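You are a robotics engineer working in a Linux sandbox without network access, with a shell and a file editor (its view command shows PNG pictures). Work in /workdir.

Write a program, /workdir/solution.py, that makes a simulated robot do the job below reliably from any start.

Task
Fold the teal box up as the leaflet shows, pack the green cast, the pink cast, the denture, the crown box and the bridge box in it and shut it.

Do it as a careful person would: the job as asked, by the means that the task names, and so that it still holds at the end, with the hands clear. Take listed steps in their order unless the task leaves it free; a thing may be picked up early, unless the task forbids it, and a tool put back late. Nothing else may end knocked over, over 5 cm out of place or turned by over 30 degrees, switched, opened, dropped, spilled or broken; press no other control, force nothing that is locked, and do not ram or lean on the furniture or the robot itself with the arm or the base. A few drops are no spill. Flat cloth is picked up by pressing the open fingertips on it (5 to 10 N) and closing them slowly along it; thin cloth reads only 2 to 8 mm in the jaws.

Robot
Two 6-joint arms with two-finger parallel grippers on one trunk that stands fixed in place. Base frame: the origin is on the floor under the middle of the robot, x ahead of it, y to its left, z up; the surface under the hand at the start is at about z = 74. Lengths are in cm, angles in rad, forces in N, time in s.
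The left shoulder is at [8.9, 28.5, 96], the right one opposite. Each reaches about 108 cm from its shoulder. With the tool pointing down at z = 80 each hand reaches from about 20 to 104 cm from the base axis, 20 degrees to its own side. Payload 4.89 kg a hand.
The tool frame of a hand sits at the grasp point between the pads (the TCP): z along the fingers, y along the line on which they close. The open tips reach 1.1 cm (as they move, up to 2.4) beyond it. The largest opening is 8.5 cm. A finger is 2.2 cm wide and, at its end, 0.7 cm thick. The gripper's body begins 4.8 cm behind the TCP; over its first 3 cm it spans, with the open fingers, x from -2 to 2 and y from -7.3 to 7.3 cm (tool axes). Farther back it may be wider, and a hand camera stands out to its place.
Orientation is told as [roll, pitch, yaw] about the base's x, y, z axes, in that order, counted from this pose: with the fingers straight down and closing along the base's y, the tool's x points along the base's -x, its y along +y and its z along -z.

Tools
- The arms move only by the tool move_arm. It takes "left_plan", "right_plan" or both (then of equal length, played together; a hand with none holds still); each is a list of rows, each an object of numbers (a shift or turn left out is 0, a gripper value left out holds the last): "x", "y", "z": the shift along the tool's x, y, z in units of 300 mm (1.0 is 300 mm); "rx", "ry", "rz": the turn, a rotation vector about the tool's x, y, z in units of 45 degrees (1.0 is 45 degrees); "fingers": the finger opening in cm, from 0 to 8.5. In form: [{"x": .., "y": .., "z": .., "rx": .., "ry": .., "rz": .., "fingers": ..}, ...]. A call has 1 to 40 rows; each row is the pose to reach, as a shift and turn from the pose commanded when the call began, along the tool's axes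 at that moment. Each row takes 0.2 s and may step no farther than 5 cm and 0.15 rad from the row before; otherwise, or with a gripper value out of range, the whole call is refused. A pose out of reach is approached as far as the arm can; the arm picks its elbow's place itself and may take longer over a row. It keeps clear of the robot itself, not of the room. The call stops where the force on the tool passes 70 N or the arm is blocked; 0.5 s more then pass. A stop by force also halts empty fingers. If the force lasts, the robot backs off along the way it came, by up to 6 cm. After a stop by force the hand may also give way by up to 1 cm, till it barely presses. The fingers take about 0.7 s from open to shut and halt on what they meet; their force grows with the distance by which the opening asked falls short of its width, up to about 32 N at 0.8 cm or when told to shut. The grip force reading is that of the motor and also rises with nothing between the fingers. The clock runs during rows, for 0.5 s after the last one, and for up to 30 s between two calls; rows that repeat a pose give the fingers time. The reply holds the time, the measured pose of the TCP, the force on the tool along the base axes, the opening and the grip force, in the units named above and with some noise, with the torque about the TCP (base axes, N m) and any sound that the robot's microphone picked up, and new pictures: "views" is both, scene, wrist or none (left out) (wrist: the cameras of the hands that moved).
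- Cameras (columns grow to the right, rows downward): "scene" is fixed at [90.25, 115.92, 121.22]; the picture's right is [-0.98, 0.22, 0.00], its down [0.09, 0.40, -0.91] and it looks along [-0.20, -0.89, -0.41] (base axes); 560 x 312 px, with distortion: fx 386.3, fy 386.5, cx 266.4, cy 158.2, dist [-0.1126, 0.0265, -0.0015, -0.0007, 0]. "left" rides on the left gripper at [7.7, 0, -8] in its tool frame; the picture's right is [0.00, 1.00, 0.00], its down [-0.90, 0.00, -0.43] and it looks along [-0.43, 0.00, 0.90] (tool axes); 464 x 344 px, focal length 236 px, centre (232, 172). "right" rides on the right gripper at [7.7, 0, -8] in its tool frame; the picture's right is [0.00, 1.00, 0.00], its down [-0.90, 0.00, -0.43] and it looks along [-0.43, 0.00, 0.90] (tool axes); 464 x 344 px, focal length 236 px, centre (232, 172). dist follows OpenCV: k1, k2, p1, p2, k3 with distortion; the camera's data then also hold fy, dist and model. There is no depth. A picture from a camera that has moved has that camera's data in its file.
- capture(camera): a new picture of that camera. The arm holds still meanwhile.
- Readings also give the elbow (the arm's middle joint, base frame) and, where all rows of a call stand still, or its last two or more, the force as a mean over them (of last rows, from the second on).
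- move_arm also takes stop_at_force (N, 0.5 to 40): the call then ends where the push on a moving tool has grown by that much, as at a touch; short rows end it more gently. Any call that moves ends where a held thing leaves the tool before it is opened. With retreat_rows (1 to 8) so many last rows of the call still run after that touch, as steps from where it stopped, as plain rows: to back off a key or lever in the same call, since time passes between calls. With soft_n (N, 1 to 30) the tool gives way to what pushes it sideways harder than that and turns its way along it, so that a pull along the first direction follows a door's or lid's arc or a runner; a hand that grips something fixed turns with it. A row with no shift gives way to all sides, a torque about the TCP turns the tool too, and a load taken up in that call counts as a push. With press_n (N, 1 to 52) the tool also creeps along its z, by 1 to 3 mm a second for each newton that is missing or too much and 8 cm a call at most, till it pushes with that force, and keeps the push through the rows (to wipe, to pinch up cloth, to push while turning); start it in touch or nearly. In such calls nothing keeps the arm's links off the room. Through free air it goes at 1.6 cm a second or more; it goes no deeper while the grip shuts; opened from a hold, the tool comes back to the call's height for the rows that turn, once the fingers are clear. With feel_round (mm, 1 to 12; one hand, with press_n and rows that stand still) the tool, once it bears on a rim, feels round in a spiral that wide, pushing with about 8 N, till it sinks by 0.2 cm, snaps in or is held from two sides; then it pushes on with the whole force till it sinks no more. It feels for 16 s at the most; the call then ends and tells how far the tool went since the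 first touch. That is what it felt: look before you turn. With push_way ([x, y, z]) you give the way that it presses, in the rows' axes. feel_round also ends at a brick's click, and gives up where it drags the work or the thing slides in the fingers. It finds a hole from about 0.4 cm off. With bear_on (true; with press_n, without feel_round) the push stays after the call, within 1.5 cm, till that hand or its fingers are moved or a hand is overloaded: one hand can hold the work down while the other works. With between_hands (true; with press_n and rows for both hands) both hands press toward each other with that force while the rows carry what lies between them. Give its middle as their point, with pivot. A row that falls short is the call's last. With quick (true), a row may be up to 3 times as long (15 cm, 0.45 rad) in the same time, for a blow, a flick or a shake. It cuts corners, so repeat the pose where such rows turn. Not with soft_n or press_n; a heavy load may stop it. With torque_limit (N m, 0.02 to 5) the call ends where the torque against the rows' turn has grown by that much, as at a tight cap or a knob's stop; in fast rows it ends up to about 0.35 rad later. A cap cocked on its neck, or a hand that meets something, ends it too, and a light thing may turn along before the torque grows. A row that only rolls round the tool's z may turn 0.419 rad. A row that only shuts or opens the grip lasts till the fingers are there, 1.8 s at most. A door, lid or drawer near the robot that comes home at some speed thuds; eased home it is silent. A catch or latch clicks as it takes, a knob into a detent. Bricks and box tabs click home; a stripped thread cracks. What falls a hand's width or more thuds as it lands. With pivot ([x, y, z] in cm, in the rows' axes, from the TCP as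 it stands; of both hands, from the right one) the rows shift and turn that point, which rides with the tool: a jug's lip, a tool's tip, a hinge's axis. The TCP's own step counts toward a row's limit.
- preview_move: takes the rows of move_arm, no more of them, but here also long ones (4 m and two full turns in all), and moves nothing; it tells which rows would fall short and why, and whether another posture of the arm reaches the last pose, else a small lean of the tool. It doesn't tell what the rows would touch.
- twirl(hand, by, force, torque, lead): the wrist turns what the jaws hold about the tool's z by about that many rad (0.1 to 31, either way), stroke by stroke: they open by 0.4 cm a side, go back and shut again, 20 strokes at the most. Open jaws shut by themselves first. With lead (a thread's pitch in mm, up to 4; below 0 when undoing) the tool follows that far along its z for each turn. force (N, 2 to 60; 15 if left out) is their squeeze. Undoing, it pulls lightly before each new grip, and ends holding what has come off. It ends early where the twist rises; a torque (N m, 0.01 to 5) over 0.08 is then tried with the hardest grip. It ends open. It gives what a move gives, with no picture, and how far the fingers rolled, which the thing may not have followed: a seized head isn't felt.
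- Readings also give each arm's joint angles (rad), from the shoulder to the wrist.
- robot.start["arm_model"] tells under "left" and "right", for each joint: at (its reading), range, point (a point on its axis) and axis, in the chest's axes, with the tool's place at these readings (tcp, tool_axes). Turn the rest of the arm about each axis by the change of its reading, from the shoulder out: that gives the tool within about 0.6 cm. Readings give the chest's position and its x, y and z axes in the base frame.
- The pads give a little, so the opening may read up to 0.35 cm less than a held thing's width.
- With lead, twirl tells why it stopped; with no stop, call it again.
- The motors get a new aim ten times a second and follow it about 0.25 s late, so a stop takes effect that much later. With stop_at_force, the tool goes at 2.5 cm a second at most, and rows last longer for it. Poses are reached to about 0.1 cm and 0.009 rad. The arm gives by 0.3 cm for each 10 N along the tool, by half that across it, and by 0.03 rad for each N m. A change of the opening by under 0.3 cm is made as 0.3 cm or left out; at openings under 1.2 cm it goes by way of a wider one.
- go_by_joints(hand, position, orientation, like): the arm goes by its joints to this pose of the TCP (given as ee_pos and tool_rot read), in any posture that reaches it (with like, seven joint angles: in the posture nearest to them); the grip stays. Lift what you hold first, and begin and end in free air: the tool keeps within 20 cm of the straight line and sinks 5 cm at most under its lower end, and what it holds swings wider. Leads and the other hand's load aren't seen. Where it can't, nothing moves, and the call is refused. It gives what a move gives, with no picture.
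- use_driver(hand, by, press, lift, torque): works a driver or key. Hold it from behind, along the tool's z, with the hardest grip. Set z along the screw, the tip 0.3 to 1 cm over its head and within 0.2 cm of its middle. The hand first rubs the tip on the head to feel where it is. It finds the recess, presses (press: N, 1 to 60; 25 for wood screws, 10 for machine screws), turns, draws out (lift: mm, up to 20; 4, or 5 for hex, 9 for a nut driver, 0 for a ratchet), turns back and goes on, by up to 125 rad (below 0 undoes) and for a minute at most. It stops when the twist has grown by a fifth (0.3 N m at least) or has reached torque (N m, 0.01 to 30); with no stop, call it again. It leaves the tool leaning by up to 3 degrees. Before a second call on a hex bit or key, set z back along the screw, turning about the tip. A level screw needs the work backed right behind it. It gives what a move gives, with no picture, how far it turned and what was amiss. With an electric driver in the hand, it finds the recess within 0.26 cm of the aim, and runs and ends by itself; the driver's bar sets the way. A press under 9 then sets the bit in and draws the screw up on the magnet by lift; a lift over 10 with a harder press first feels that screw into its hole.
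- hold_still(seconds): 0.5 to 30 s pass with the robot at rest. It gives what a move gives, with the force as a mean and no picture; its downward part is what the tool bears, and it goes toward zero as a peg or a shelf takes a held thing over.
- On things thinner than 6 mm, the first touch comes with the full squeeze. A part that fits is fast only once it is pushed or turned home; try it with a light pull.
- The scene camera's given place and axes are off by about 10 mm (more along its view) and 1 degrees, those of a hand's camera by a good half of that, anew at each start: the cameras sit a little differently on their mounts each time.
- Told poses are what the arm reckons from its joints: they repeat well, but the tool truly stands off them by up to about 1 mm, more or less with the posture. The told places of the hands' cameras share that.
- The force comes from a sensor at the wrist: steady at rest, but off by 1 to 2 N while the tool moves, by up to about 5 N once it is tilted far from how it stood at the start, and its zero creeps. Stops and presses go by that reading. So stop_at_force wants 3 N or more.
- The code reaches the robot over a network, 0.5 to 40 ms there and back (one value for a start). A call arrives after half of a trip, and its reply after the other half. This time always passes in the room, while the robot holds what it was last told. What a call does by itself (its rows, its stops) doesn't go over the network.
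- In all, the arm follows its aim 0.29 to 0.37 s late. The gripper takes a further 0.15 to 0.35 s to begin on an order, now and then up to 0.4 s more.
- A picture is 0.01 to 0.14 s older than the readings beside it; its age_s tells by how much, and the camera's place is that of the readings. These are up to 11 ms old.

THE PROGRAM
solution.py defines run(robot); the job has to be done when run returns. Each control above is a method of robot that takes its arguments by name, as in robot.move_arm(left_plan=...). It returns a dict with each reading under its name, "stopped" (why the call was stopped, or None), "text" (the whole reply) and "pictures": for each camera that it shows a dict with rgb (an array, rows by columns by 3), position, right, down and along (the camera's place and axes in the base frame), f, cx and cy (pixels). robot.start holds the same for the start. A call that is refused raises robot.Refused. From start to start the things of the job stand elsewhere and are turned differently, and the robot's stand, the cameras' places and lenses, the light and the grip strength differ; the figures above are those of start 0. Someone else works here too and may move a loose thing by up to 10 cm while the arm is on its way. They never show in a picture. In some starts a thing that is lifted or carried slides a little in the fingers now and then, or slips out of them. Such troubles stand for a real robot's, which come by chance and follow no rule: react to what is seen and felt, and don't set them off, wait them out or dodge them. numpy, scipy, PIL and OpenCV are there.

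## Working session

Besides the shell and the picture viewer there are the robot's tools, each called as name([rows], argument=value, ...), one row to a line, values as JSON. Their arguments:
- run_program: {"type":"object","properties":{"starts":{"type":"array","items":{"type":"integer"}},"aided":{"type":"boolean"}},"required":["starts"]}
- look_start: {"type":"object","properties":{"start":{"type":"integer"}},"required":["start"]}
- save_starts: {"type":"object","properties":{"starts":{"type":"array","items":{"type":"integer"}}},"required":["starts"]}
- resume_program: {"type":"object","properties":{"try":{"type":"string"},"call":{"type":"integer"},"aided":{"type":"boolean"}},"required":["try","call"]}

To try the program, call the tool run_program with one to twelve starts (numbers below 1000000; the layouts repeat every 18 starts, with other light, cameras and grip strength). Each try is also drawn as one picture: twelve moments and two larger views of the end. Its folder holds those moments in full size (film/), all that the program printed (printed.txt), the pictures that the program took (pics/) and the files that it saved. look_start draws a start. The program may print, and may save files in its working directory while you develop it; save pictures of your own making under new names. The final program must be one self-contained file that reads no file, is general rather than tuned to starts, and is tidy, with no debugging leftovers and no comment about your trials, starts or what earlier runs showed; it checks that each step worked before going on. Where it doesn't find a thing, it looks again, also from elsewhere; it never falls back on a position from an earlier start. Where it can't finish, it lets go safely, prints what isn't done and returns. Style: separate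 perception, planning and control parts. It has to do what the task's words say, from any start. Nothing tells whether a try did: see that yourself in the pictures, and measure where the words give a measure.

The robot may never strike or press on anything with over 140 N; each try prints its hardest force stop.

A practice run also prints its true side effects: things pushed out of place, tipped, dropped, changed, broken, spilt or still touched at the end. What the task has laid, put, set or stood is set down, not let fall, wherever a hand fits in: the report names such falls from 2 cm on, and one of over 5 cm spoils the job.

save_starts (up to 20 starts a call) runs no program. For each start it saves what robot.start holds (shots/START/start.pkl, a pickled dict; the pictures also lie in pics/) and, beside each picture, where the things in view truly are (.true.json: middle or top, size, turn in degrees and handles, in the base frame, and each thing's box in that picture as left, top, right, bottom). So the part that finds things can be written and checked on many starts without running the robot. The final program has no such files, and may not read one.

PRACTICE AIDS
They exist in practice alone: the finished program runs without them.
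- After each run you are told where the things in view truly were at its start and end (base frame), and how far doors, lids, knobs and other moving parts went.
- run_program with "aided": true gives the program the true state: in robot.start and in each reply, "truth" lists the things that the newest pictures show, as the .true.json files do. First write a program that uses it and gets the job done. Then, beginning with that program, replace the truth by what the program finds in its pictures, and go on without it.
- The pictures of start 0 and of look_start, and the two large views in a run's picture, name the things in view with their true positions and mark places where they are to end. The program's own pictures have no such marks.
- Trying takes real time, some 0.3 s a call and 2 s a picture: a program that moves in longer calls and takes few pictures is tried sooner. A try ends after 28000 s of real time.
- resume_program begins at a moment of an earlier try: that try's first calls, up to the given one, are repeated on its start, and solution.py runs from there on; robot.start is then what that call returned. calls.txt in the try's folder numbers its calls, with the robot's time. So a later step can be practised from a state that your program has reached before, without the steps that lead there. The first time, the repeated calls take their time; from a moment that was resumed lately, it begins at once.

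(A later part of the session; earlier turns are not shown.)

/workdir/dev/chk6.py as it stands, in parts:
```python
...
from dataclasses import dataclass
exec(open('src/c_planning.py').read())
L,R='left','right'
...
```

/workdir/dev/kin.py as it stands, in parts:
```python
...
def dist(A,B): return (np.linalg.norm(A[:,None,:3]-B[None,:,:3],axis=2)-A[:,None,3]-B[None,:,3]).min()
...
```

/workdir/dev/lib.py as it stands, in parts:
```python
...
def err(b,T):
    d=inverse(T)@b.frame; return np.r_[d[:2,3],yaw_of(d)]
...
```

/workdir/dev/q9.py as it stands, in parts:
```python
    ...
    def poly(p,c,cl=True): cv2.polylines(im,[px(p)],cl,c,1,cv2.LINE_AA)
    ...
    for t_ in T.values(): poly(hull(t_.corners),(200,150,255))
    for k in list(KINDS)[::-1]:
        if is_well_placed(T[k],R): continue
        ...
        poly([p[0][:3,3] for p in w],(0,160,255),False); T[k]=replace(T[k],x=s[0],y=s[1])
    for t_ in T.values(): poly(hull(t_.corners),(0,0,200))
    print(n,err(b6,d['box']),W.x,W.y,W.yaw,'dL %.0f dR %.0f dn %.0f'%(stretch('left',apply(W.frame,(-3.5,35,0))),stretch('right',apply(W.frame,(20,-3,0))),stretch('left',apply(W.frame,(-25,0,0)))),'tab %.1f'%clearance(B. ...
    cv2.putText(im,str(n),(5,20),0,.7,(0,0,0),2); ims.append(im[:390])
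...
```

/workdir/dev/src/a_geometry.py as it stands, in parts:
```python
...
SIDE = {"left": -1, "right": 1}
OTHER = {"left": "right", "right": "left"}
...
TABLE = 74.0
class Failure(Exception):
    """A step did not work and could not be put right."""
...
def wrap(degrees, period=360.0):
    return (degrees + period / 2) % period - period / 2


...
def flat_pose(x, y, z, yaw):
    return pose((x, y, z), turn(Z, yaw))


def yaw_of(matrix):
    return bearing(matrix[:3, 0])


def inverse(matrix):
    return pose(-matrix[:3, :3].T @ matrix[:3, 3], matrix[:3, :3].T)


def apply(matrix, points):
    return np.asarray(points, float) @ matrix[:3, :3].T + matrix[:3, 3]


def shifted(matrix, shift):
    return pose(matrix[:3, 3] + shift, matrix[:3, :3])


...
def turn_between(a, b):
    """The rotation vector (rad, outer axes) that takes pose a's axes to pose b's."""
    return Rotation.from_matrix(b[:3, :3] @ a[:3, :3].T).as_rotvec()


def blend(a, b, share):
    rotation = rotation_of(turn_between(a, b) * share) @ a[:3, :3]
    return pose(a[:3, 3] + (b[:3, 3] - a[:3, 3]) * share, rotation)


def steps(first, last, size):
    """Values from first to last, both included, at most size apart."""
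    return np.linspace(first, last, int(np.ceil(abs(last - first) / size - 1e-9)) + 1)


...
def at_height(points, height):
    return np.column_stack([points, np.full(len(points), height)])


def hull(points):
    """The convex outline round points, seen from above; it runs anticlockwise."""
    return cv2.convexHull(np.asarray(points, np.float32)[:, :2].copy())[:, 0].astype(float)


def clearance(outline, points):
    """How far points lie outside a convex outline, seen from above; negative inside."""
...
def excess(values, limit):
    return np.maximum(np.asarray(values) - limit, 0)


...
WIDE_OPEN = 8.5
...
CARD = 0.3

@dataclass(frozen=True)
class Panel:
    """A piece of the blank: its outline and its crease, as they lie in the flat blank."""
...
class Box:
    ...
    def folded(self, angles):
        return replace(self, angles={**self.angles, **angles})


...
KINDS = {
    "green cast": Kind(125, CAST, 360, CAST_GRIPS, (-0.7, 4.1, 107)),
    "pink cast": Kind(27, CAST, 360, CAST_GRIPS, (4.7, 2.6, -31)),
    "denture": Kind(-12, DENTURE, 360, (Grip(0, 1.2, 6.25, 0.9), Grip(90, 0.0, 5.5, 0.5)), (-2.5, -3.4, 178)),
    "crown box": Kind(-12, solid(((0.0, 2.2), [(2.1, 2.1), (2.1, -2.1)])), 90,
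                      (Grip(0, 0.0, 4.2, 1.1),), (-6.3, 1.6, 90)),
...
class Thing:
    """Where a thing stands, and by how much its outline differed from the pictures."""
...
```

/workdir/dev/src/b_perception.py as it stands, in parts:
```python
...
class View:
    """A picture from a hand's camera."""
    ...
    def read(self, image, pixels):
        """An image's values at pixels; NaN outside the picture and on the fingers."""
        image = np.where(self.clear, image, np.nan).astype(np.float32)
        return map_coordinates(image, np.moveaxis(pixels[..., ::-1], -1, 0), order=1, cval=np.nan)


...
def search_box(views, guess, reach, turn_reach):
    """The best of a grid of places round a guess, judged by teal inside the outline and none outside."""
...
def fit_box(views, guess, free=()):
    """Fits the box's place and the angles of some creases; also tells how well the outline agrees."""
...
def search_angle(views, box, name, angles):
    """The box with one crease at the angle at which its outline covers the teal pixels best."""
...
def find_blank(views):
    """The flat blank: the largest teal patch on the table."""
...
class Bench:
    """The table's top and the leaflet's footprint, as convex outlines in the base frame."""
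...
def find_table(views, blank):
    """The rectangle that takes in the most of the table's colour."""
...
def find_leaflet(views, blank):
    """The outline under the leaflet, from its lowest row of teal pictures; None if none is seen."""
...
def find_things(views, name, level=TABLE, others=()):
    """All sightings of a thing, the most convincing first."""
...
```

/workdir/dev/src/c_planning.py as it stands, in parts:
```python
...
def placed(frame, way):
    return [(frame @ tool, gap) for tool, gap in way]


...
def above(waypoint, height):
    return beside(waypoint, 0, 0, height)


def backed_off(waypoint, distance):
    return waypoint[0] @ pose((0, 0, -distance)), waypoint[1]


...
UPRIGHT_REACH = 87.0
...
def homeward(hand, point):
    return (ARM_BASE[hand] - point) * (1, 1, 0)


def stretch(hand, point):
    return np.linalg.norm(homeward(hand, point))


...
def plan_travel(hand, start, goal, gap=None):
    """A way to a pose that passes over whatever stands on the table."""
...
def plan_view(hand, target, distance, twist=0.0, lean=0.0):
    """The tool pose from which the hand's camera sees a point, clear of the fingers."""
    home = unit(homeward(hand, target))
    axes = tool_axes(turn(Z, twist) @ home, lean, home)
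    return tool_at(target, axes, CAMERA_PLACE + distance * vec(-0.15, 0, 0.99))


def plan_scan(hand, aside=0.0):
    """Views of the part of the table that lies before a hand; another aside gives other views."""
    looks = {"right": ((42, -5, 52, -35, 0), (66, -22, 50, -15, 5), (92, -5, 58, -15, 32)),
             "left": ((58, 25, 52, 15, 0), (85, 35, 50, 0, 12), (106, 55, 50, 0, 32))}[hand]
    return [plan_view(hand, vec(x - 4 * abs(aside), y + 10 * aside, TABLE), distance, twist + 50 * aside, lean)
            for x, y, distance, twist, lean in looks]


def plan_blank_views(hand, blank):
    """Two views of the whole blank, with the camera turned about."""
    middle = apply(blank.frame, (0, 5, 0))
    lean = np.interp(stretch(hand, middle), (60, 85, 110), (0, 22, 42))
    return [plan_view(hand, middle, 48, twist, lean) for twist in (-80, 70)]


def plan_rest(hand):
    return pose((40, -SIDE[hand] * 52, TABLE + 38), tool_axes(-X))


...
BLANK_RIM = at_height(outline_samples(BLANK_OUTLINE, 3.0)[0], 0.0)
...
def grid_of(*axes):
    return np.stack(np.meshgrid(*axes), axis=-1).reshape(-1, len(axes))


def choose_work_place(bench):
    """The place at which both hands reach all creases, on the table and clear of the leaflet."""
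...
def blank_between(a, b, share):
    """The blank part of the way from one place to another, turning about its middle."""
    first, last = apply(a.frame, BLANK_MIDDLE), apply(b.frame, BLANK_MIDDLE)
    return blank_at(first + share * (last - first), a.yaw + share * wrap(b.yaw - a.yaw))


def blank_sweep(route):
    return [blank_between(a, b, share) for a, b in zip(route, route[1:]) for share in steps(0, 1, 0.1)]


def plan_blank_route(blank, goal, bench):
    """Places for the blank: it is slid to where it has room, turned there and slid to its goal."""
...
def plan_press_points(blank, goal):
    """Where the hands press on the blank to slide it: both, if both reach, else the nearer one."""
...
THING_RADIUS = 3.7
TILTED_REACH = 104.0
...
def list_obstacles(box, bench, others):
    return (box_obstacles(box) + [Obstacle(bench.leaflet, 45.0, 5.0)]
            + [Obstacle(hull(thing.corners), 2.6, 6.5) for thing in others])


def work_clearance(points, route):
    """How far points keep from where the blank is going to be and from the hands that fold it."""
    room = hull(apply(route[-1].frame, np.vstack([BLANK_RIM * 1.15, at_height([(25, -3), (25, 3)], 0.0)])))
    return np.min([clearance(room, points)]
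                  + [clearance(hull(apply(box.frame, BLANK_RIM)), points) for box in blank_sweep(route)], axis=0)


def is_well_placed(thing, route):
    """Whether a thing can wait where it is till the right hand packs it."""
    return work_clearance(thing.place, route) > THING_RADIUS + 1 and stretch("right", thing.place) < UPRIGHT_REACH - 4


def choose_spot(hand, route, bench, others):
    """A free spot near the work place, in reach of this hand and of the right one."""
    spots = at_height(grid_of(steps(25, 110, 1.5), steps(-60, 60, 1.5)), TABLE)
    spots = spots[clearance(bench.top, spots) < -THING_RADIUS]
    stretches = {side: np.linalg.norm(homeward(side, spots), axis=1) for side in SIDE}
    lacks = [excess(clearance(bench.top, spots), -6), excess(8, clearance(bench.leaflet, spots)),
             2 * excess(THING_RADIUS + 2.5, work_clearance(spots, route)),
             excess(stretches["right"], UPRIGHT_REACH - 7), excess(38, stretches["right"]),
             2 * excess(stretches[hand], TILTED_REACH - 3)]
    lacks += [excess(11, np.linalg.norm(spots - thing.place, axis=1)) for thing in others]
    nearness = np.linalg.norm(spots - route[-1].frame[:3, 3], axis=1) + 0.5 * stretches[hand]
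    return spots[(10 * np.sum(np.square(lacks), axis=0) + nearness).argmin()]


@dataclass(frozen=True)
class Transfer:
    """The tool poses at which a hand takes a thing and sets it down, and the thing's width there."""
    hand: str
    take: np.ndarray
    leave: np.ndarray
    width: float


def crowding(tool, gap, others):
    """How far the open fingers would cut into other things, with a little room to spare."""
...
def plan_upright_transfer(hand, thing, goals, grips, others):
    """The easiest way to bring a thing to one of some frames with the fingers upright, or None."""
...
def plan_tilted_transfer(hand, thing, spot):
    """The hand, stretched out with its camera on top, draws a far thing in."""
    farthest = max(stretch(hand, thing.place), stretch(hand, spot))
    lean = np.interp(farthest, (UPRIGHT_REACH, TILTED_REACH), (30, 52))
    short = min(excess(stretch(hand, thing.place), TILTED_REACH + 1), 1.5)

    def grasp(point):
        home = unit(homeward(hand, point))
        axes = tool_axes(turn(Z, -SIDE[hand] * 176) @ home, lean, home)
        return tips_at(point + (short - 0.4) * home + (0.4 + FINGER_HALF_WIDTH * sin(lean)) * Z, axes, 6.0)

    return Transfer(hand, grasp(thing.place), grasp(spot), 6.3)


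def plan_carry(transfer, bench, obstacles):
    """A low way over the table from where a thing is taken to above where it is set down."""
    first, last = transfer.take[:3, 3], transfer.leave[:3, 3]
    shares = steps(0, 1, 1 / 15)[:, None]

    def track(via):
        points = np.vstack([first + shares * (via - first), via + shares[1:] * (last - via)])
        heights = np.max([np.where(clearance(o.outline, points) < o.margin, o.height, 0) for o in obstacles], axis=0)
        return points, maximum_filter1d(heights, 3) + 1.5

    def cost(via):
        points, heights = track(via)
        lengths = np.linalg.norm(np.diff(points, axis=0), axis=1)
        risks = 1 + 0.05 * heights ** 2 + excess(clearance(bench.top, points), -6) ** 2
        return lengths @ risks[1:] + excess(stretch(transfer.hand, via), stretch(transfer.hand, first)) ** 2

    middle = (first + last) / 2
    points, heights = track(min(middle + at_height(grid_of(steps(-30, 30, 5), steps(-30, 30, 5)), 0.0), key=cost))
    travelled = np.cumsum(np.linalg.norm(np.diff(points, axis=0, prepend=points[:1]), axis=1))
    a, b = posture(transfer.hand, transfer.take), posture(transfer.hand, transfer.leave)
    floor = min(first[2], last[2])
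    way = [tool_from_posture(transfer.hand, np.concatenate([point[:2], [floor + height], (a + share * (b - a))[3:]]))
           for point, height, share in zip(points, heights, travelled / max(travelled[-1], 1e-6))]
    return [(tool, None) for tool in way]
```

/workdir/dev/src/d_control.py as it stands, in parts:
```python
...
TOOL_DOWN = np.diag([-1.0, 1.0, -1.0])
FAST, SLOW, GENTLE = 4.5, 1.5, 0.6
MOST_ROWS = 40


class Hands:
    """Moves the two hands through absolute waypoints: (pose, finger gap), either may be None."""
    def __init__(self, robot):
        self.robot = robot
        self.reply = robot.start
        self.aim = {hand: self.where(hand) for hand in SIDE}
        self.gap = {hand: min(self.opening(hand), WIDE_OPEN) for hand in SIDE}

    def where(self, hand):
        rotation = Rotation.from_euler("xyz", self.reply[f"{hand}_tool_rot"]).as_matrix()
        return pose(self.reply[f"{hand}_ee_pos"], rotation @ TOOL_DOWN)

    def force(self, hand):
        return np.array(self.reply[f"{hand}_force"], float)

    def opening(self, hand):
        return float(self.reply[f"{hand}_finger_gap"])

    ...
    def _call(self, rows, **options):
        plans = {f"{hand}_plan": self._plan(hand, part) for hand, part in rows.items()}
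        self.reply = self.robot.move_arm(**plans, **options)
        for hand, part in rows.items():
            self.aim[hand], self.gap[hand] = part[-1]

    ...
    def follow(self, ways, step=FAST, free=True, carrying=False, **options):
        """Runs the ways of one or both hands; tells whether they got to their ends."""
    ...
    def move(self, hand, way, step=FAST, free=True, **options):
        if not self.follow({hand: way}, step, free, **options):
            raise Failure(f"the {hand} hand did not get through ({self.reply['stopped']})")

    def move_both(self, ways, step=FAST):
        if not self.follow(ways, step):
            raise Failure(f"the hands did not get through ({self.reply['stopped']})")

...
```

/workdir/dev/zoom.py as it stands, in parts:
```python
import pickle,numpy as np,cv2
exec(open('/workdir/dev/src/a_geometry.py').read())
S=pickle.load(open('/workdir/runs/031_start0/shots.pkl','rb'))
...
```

View /workdir/v/a.png

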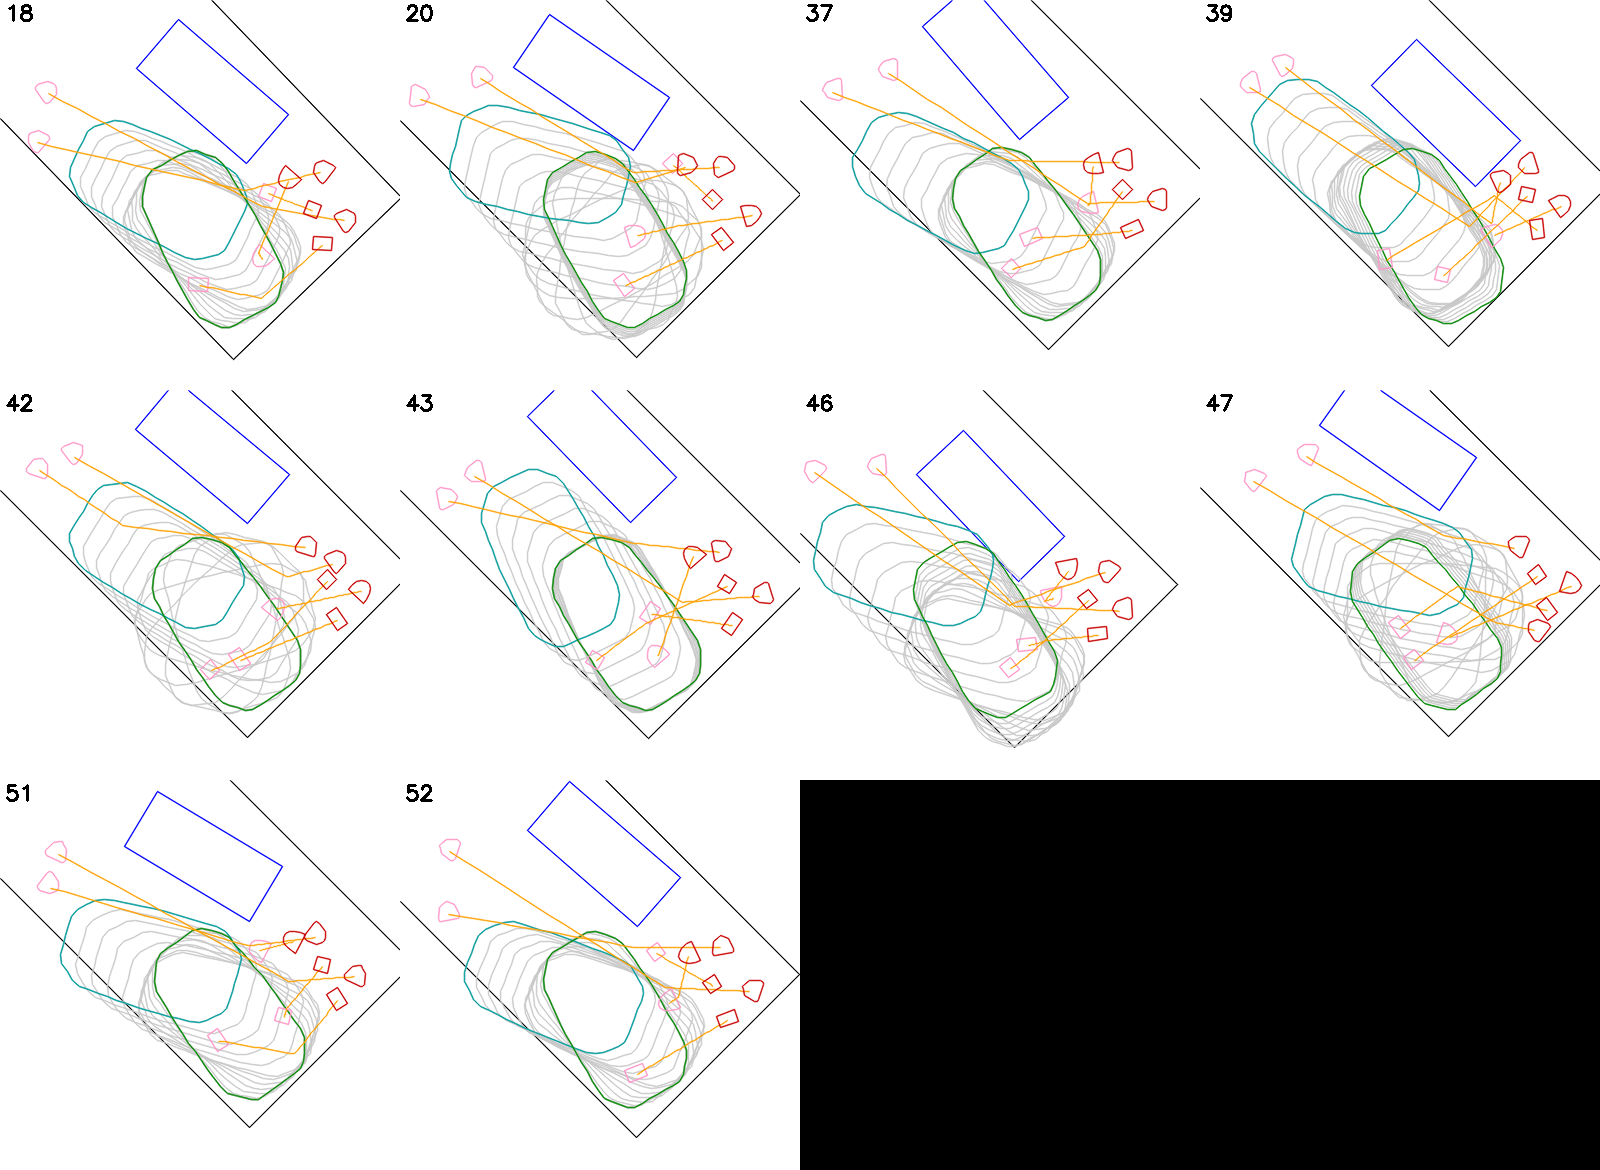

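```bash
cd /workdir/dev
python3 - <<'E'
c=open('src/c_planning.py').read()
i=c.index('def work_clearance'); j=c.index('@dataclass(frozen=True)\nclass Transfer')
c=c[:i]+'''def work_clearance(points, route):
    """How far points keep from where the blank is going to be and from the hands that fold it."""
    room = hull(apply(route[-1].frame, np.vstack([BLANK_RIM * 1.15, at_height([(21, -3), (21, 3)], 0.0)])))
    return np.min([clearance(room, points)]
                  + [clearance(hull(apply(box.frame, BLANK_RIM)), points) for box in blank_sweep(route)], axis=0)


def is_in_the_way(thing, route):
    now = clearance(hull(apply(route[0].frame, BLANK_RIM)), thing.place) if len(route) > 1 else np.inf
    return work_clearance(thing.place, route) < min(THING_RADIUS + 1, now - 0.3)


def is_at_hand(thing, box):
    """Whether the right hand can bring a thing to the box without passing the lid."""
    x, y, _ = apply(inverse(box.frame), thing.place)
    return stretch("right", thing.place) < UPRIGHT_REACH and (x > 15 or y < 10)


def choose_spot(hand, route, bench, others):
    """A free spot in the right hand's reach; that hand leaves the nearer ones to the left hand."""
    spots = at_height(grid_of(steps(25, 110, 1.0), steps(-60, 60, 1.0)), TABLE)
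    spots = spots[clearance(bench.top, spots) < -THING_RADIUS]
    left, right = (np.linalg.norm(homeward(side, spots), axis=1) for side in SIDE)
    lacks = [excess(clearance(bench.top, spots), -7), excess(8, clearance(bench.leaflet, spots)),
             2 * excess(THING_RADIUS + 2, work_clearance(spots, route)),
             excess(right, UPRIGHT_REACH - 5), excess(38, right),
             excess(20, apply(inverse(route[-1].frame), spots)[:, 0])]
    lacks += [excess(11, np.linalg.norm(spots - thing.place, axis=1)) for thing in others]
    if hand == "left":
        under_the_hand = spots + 9 * homeward(hand, spots) / left[:, None]
        lacks += [excess(11, np.linalg.norm(under_the_hand - thing.place, axis=1)) for thing in others]
        lacks += [2 * excess(left, TILTED_REACH - 3)]
    return spots[(10 * np.sum(np.square(lacks), axis=0) + (left if hand == "left" else np.abs(left - 101))).argmin()]


'''+c[j:]
c=c.replace('''def plan_carry(transfer''','''def packed_frame(name, box):
    x, y, yaw = KINDS[name].place
    return box.frame @ flat_pose(x, y, CARD, yaw)


def plan_parking(thing, route, bench, others):
    """A transfer to a free spot, if possible turned as the thing is to lie in the box."""
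    hand = "right" if stretch("right", thing.place) < UPRIGHT_REACH else "left"
    spot = choose_spot(hand, route, bench, others)
    if max(stretch(hand, thing.place), stretch(hand, spot)) > UPRIGHT_REACH:
        return plan_tilted_transfer(hand, thing, spot)
    yaw = yaw_of(packed_frame(thing.name, route[-1]))
    goals = [flat_pose(*spot, yaw + change) for change in (0, 50, -50)]
    return plan_upright_transfer(hand, thing, goals, KINDS[thing.name].grips, others)


def plan_packing(thing, box, others):
    """The transfer to a thing's place in the box; None if it has to be set down elsewhere first."""
    if not is_at_hand(thing, box):
        return None
    return plan_upright_transfer("right", thing, [packed_frame(thing.name, box)], KINDS[thing.name].grips[:1], others)


def plan_carry(transfer''')
c=c.replace('''    """The tool poses at which a hand takes a thing and sets it down, and the thing's width there."""
    hand: str
    take: np.ndarray
    leave: np.ndarray
    width: float
''','''    """The tool poses at which a hand takes a thing and sets it down, and the width it should feel."""
    hand: str
    take: np.ndarray
    leave: np.ndarray
    width: float
    tolerance: float = 0.9
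''')
c=c.replace("return Transfer(hand, grasp(thing.place), grasp(spot), 6.3)","return Transfer(hand, grasp(thing.place), grasp(spot), 6.1, 2.6)")
open('src/c_planning.py','w').write(c)

d=open('src/d_control.py').read()
i=d.index('    def move_both(')
d=d[:i]+'''    def move_both(self, ways, step=FAST, free=True):
        if not self.follow(ways, step, free):
            raise Failure(f"the hands did not get through ({self.reply['stopped']})")

    def work(self, hand, way, step=SLOW):
        """A move in touch with the work."""
        self.move(hand, way, step, free=False)

    def creep(self, ways, newtons=8.0):
        """Moves slowly and stops at a touch; tells whether the way was free."""
        return self.follow(ways, SLOW, free=False, stop_at_force=newtons)

    def travel(self, hand, goal, gap=None):
        self.move(hand, plan_travel(hand, self.aim[hand], goal, gap))

    def lift(self, hand, height):
        self.move(hand, [(shifted(self.aim[hand], height * Z), None)])

    def set_gap(self, hand, gap):
        self.work(hand, [(None, gap)] * 5)

    def press(self, hand, newtons, **options):
        """Presses straight down with a set force."""
        down = self.aim[hand][:3, :3].T @ -Z
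        self._call({hand: [(self.aim[hand], self.gap[hand])] * 5},
                   press_n=newtons, push_way=[float(v) for v in down], **options)
        if self.reply["stopped"]:
            self.aim[hand] = self.where(hand)
            raise Failure(f"the {hand} hand could not press ({self.reply['stopped']})")
        sunk = self.where(hand)[2, 3] - GIVE * newtons - self.aim[hand][2, 3]
        self.aim[hand] = shifted(self.aim[hand], sunk * Z)

    def wait(self, seconds):
        self.reply = self.robot.hold_still(seconds=seconds)

    def picture(self, camera):
        return self.robot.capture(camera=camera)["pictures"][camera]
'''
d=d.replace("MOST_ROWS = 40\n","MOST_ROWS = 40\nGIVE = 0.03\n")
d=d.replace("        self.reply = robot.start\n","        self.reply, self.clicks = robot.start, 0\n")
d=d.replace("        self.reply = self.robot.move_arm(**plans, **options)\n","        self.reply = self.robot.move_arm(**plans, **options)\n        self.clicks += str(self.reply.get(\"heard\")).count(\"click\")\n")
open('src/d_control.py','w').write(d)
E
cat > src/e_lookout.py <<'E'
class Lookout:
    """Points the hands' cameras and keeps what they have shown."""

    def __init__(self, hands):
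        self.hands = hands
        self.mounts = {hand: np.zeros(6) for hand in SIDE}
        self.sightings = []
        self.box = self.bench = None
        self.things = {}

    def view(self, hand):
        picture = self.hands.picture(hand)
        return View(hand, picture, self.hands.where(hand), self.hands.opening(hand), self.mounts)

    def give_room(self, hand):
        """Takes the other hand out of this one's way."""
        other = OTHER[hand]
        if np.linalg.norm((self.hands.aim[other] - plan_rest(other))[:3, 3]) > 3:
            self.hands.travel(other, plan_rest(other), WIDE_OPEN)

    def views_from(self, hand, tools):
        self.give_room(hand)
        views = []
        for tool in tools:
            self.hands.follow({hand: plan_travel(hand, self.hands.aim[hand], tool, WIDE_OPEN)})
            views.append(self.view(hand))
        return views

    def others(self, name):
        return [thing for thing in self.things.values() if thing.name != name]

    # ---- The scene as a whole ----

    def survey(self):
        """Finds the blank, the table, the leaflet and the things, and how the cameras sit."""
        views = []
        for aside in (0, -1, 1):
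            for hand in ("right", "left"):
                views += self.views_from(hand, plan_scan(hand, aside))
            self.box = find_blank(views)
            if self.box:
                break
        else:
            raise Failure("the teal blank was not found")
        for hand in SIDE:
            views += self.views_from(hand, plan_blank_views(hand, self.box))
        self.box = find_blank(views)
        self.calibrate(views)
        self.bench = Bench(find_table(views, self.box), find_leaflet(views, self.box))
        for name in KINDS:
            self.spot(name, views) or self.search(name)

    def calibrate(self, views):
        self.sightings.append((fit_box(views, self.box), views))
        self.box = calibrate(self.mounts, self.sightings)[-1]

    # ---- The things ----

    def spot(self, name, views):
        """Looks for a thing in some views; tells whether it was there."""
        packed = [thing for thing in self.others(name) if is_inside(thing, self.box)]
        for thing in find_things(views, name, TABLE, packed):
            in_reach = min(stretch(hand, thing.place) for hand in SIDE) < TILTED_REACH + 12
            if thing.misfit < 0.6 and in_reach and clearance(self.bench.top, thing.place) < 2:
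                if lies_on(thing, self.box):
                    thing = min(find_things(views, name, TABLE + CARD, packed) or [thing],
                                key=lambda other: np.linalg.norm(other.place - thing.place))
                self.things[name] = thing
                return True
        return False

    def search(self, name):
        """Looks round where a thing was last, and then all over the table."""
        if name in self.things:
            place = self.things[name].place
            hand = "right" if stretch("right", place) < UPRIGHT_REACH else "left"
            lean = np.interp(stretch(hand, place), (70, 105), (0, 30))
            for distance, twist in ((42, 0), (36, 70), (36, -70)):
                if self.spot(name, self.views_from(hand, [plan_view(hand, place, distance, twist, lean)])):
                    return
        for aside in (-1, 1, 0):
            for hand in ("right", "left"):
                if self.spot(name, self.views_from(hand, plan_scan(hand, aside))):
                    return
        raise Failure(f"the {name} was not found")

    # ---- The box ----

    def follow_blank(self, hands, expected):
        views = [self.view(hand) for hand in hands]
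        self.box = fit_box(views, search_box(views, expected, 12, 30))

    def look_at_box(self, ranges=None):
        """Both cameras look at the box; the creases named may stand anywhere in their ranges."""
        ranges = ranges or {}
        views = [self.view(hand) for hand in SIDE]
        box = self.box
        for name, (least, most) in [*ranges.items()] * 2:
            box = search_angle(views, box, name, steps(least, most, 6))
        self.box = fit_box(views, search_box(views, box, 2, 5), tuple(ranges))
        return views
E
cat > src/f_job.py <<'E'
# ======================================================================================
# The job
# ======================================================================================

class Carrier:
    """Takes the things from place to place."""

    HOVER = 11.0

    def __init__(self, hands, lookout):
        self.hands, self.lookout = hands, lookout

    def park(self, name, route):
        def plan(thing):
            return plan_parking(thing, route, self.lookout.bench, self.lookout.others(name))

        for _ in range(5):
            if self.bring(name, plan):
                return
        raise Failure(f"the {name} could not be set aside")

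    def pack(self, name):
        def plan(thing):
            return plan_packing(thing, self.lookout.box, self.lookout.others(name))

        for _ in range(6):
            if is_packed(self.lookout.things[name], self.lookout.box):
                return
            if plan(self.lookout.things[name]) is None:
                self.park(name, [self.lookout.box])
            self.bring(name, plan)
        raise Failure(f"the {name} could not be packed")

    def bring(self, name, plan):
        """Takes a thing and sets it down as planned; tells whether that worked."""
        transfer = self.approach(name, plan)
        if transfer is None:
            return False
        arrived = self.take(transfer) and self.carry(name, transfer) and self.set_down(transfer)
        self.let_go(transfer)
        if arrived:
            moved = transfer.leave @ inverse(transfer.take) @ self.lookout.things[name].frame
            self.lookout.things[name] = Thing(name, *moved[:3, 3], yaw_of(moved))
        self.look_for(name, transfer.hand)
        return arrived

    def look_for(self, name, hand):
        if not self.lookout.spot(name, [self.lookout.view(hand)]):
            self.lookout.search(name)

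    def approach(self, name, plan):
        """Gets a hand over a thing and sees from there that it is still in its place."""
        hands, looked_from = self.hands, None
        for _ in range(6):
            transfer = plan(self.lookout.things[name])
            if transfer is None:
                return None
            hand, (hover, _) = transfer.hand, backed_off((transfer.take, None), self.HOVER)
            if looked_from == hand and is_near(hands.aim[hand], hover):
                return transfer
            self.lookout.give_room(hand)
            hands.travel(hand, hover, WIDE_OPEN)
            self.look_for(name, hand)
            looked_from = hand
        return None

    def holds(self, transfer):
        return abs(self.hands.opening(transfer.hand) - transfer.width) < transfer.tolerance

    def take(self, transfer):
        hands, hand = self.hands, transfer.hand
        around = (transfer.take, min(transfer.width + 2.4, WIDE_OPEN))
        hands.move(hand, [backed_off(around, 7), backed_off(around, 4), backed_off(around, 4)])
        if not hands.creep({hand: [around]}):
            return False
        hands.set_gap(hand, 0.0)
        return self.holds(transfer)

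    def carry(self, name, transfer):
        lookout = self.lookout
        way = plan_carry(transfer, lookout.bench, list_obstacles(lookout.box, lookout.bench, lookout.others(name)))
        self.hands.follow({transfer.hand: way}, CARRYING, carrying=True)
        return is_near(self.hands.where(transfer.hand), way[-1][0]) and self.hands.opening(transfer.hand) > 1.5

    def set_down(self, transfer):
        hands, hand = self.hands, transfer.hand
        hands.creep({hand: [(shifted(transfer.leave, -0.3 * Z), None)]}, 3.5)
        hands.aim[hand] = hands.where(hand)
        return hands.opening(hand) > 1.5

    def let_go(self, transfer):
        hands, hand = self.hands, transfer.hand
        hands.set_gap(hand, min(max(hands.opening(hand), transfer.width) + 0.8, WIDE_OPEN))
        here = (hands.aim[hand], None)
        hands.move(hand, [backed_off(here, 7), (backed_off(here, self.HOVER)[0], WIDE_OPEN)] + [(None, None)] * 2)


class Slider:
    """Slides the flat blank over the table under pressing fingertips."""

    HOVER = 26.0

    def __init__(self, hands, lookout):
        self.hands, self.lookout = hands, lookout

    def slide(self, goal, slack):
        """Brings the blank to a place, stage by stage, to within some cm and twice as many degrees."""
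        for _ in range(10):
            blank = self.lookout.box
            to_turn = abs(wrap(goal.yaw - blank.yaw))
            if np.hypot(goal.x - blank.x, goal.y - blank.y) < slack and to_turn < 2 * slack:
                return
            self.stage(blank, blank_between(blank, goal, 1 / np.ceil(max(to_turn, 1) / 50)))
        raise Failure("the blank could not be slid to the work place")

    def stage(self, blank, goal):
        hands, lookout = self.hands, self.lookout
        points = plan_press_points(blank, goal)

        def ways(box, *heights):
            return {hand: placed(box.frame, [above(point, z) for z in heights]) for hand, point in points.items()}

        if len(points) == 1:
            lookout.give_room(*points)
        hands.move_both({hand: plan_travel(hand, hands.aim[hand], *way[0])
                         for hand, way in ways(blank, self.HOVER).items()})
        lookout.follow_blank(points, blank)
        if not is_near(lookout.box.frame, blank.frame):
            return
        blank = lookout.box
        hands.move_both(ways(blank, 4))
        if hands.creep(ways(blank, 0.3)):
            boxes = [blank_between(blank, goal, share) for share in steps(0, 1, 0.1)]
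            hands.move_both({hand: [ways(box, -0.4)[hand][0] for box in boxes[:1] * 3 + boxes + boxes[-1:]]
                             for hand in points}, SLOW, free=False)
            blank = goal
        hands.move_both(ways(blank, 1), SLOW)
        hands.move_both(ways(blank, self.HOVER))
        lookout.follow_blank(points, blank)


class Job:
    """The steps of the job in their order."""

    def __init__(self, robot):
        self.hands = Hands(robot)
        self.lookout = Lookout(self.hands)
        self.carrier = Carrier(self.hands, self.lookout)

    def make_room(self):
        """Brings the blank to where both hands reach it, and the things to its right."""
        lookout, slider = self.lookout, Slider(self.hands, self.lookout)
        lookout.survey()
        work_place = choose_work_place(lookout.bench)
        route = plan_blank_route(lookout.box, work_place, lookout.bench)
        self.set_aside(route, lambda thing: is_in_the_way(thing, route))
        for place, slack in zip(route[1:], (4.0, 4.0, 1.2)):
            slider.slide(place, slack)
        self.set_aside([work_place], lambda thing: is_in_the_way(thing, [work_place]) or not is_at_hand(thing, work_place))

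    def set_aside(self, route, misplaced):
        for _ in range(3 * len(KINDS)):
            things = [thing for thing in self.lookout.things.values() if misplaced(thing)]
            if not things:
                return
            nearest = min(things, key=lambda thing: min(stretch(hand, thing.place) for hand in SIDE))
            self.carrier.park(nearest.name, route)
        raise Failure("there is no room to fold the box")
E
python3 - <<'E'
c=open('/workdir/dev/src/c_planning.py').read()
c=c.replace('''def plan_parking(''','''def lies_on(thing, box):
    """Whether a thing stands on the card rather than on the table."""
    on_blank = not box.angles and clearance(hull(apply(box.frame, BLANK_RIM)), thing.place) < 0
    return on_blank or is_inside(thing, box)


def is_inside(thing, box):
    return bool(box.angles) and np.all(np.abs(apply(inverse(box.frame), thing.place)[:2]) < (9.5, 8.0))


def is_packed(thing, box):
    return is_inside(thing, box)


def plan_parking(''')
open('/workdir/dev/src/c_planning.py','w').write(c)
a=open('/workdir/dev/src/a_geometry.py').read()
a=a.replace('''def blend(a, b''','''def is_near(a, b):
    return np.linalg.norm((a - b)[:3, 3]) < 2.5 and np.linalg.norm(turn_between(a, b)) < 0.2


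def blend(a, b''')
open('/workdir/dev/src/a_geometry.py','w').write(a)
d=open('/workdir/dev/src/d_control.py').read().replace("FAST, SLOW, GENTLE = 4.5, 1.5, 0.6","FAST, CARRYING, SLOW, GENTLE = 4.5, 3.0, 1.5, 0.6")
open('/workdir/dev/src/d_control.py','w').write(d)
q=open('/workdir/dev/q9.py').read()
i=q.index("    for k in list(KINDS)[::-1]"); j=q.index("    for t_ in T.values(): poly(hull(t_.corners),(0,0,200))")
q=q[:i]+'''    for route,bb,mis in((R,b,lambda t:is_in_the_way(t,R)),([W],W,lambda t:is_in_the_way(t,[W]) or not is_at_hand(t,W))):
        for _ in range(8):
            c=[t for t in T.values() if mis(t)]
            if not c: break
            th=min(c,key=lambda t:min(stretch(h,t.place) for h in SIDE)); O=[x for x in T.values() if x.name!=th.name]
            tr=plan_parking(th,route,B,O); w=plan_carry(tr,B,list_obstacles(bb,B,O)); M=tr.leave@inverse(tr.take)@th.frame
            poly([p[0][:3,3] for p in w],(0,160,255),False); T[th.name]=Thing(th.name,*M[:3,3],yaw_of(M))
        else: print('loop')
    WB=W.folded({'back wall':40}); Q=dict(T)
    for k in KINDS:
        O=[x for x in Q.values() if x.name!=k]; tr=plan_packing(Q[k],WB,O)
        if tr is None: print('  no packing',k); continue
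        w=plan_carry(tr,B,list_obstacles(WB,B,O)); poly([p[0][:3,3] for p in w],(200,0,200),False); Q[k]=Thing(k,*packed_frame(k,WB)[:3,3],0)
        if max(p[0][2,3] for p in w)>86: print('  high',k)
'''+q[j:]
q=q.replace("print(n,err(b6,d['box']),","print(n,")
open('/workdir/dev/q9.py','w').write(q)
E
python3 q9.py
```

```text
18 52.0 5.0 -62.0 dL 77 dR 60 dn 37 tab -2.0 leaf 4.1 [80, 85] 0.5 0.3 2.1
20 52.0 4.0 -60.0 dL 77 dR 60 dn 37 tab -1.9 leaf 3.3 [86, 81] 0.5 0.3 2.2
37 54.0 0.0 -56.0 dL 78 dR 61 dn 40 tab -1.9 leaf 3.9 [86, 91] 0.6 0.3 2.2
39 53.0 -1.0 -60.0 dL 79 dR 59 dn 41 tab -0.4 leaf 1.7 [91, 86] 0.4 0.3 2.0
42 54.0 0.0 -56.0 dL 78 dR 61 dn 40 tab -1.7 leaf 9.1 [91, 86] 0.5 0.3 2.1
43 54.0 0.0 -56.0 dL 78 dR 61 dn 40 tab -1.7 leaf 6.6 [86, 91] 0.5 0.3 2.1
46 52.0 13.0 -60.0 dL 75 dR 65 dn 34 tab -0.5 leaf -0.3 [79, 73] 0.5 0.3 2.1
47 54.0 0.0 -54.0 dL 77 dR 62 dn 40 tab -1.3 leaf 11.5 [86, 90] 0.5 0.3 2.2
51 54.0 -1.0 -54.0 dL 77 dR 62 dn 40 tab -1.5 leaf 6.2 [87, 91] 0.5 0.3 2.2
52 52.0 4.0 -60.0 dL 77 dR 60 dn 37 tab -2.0 leaf 6.9 [81, 86] 0.5 0.3 2.2
```

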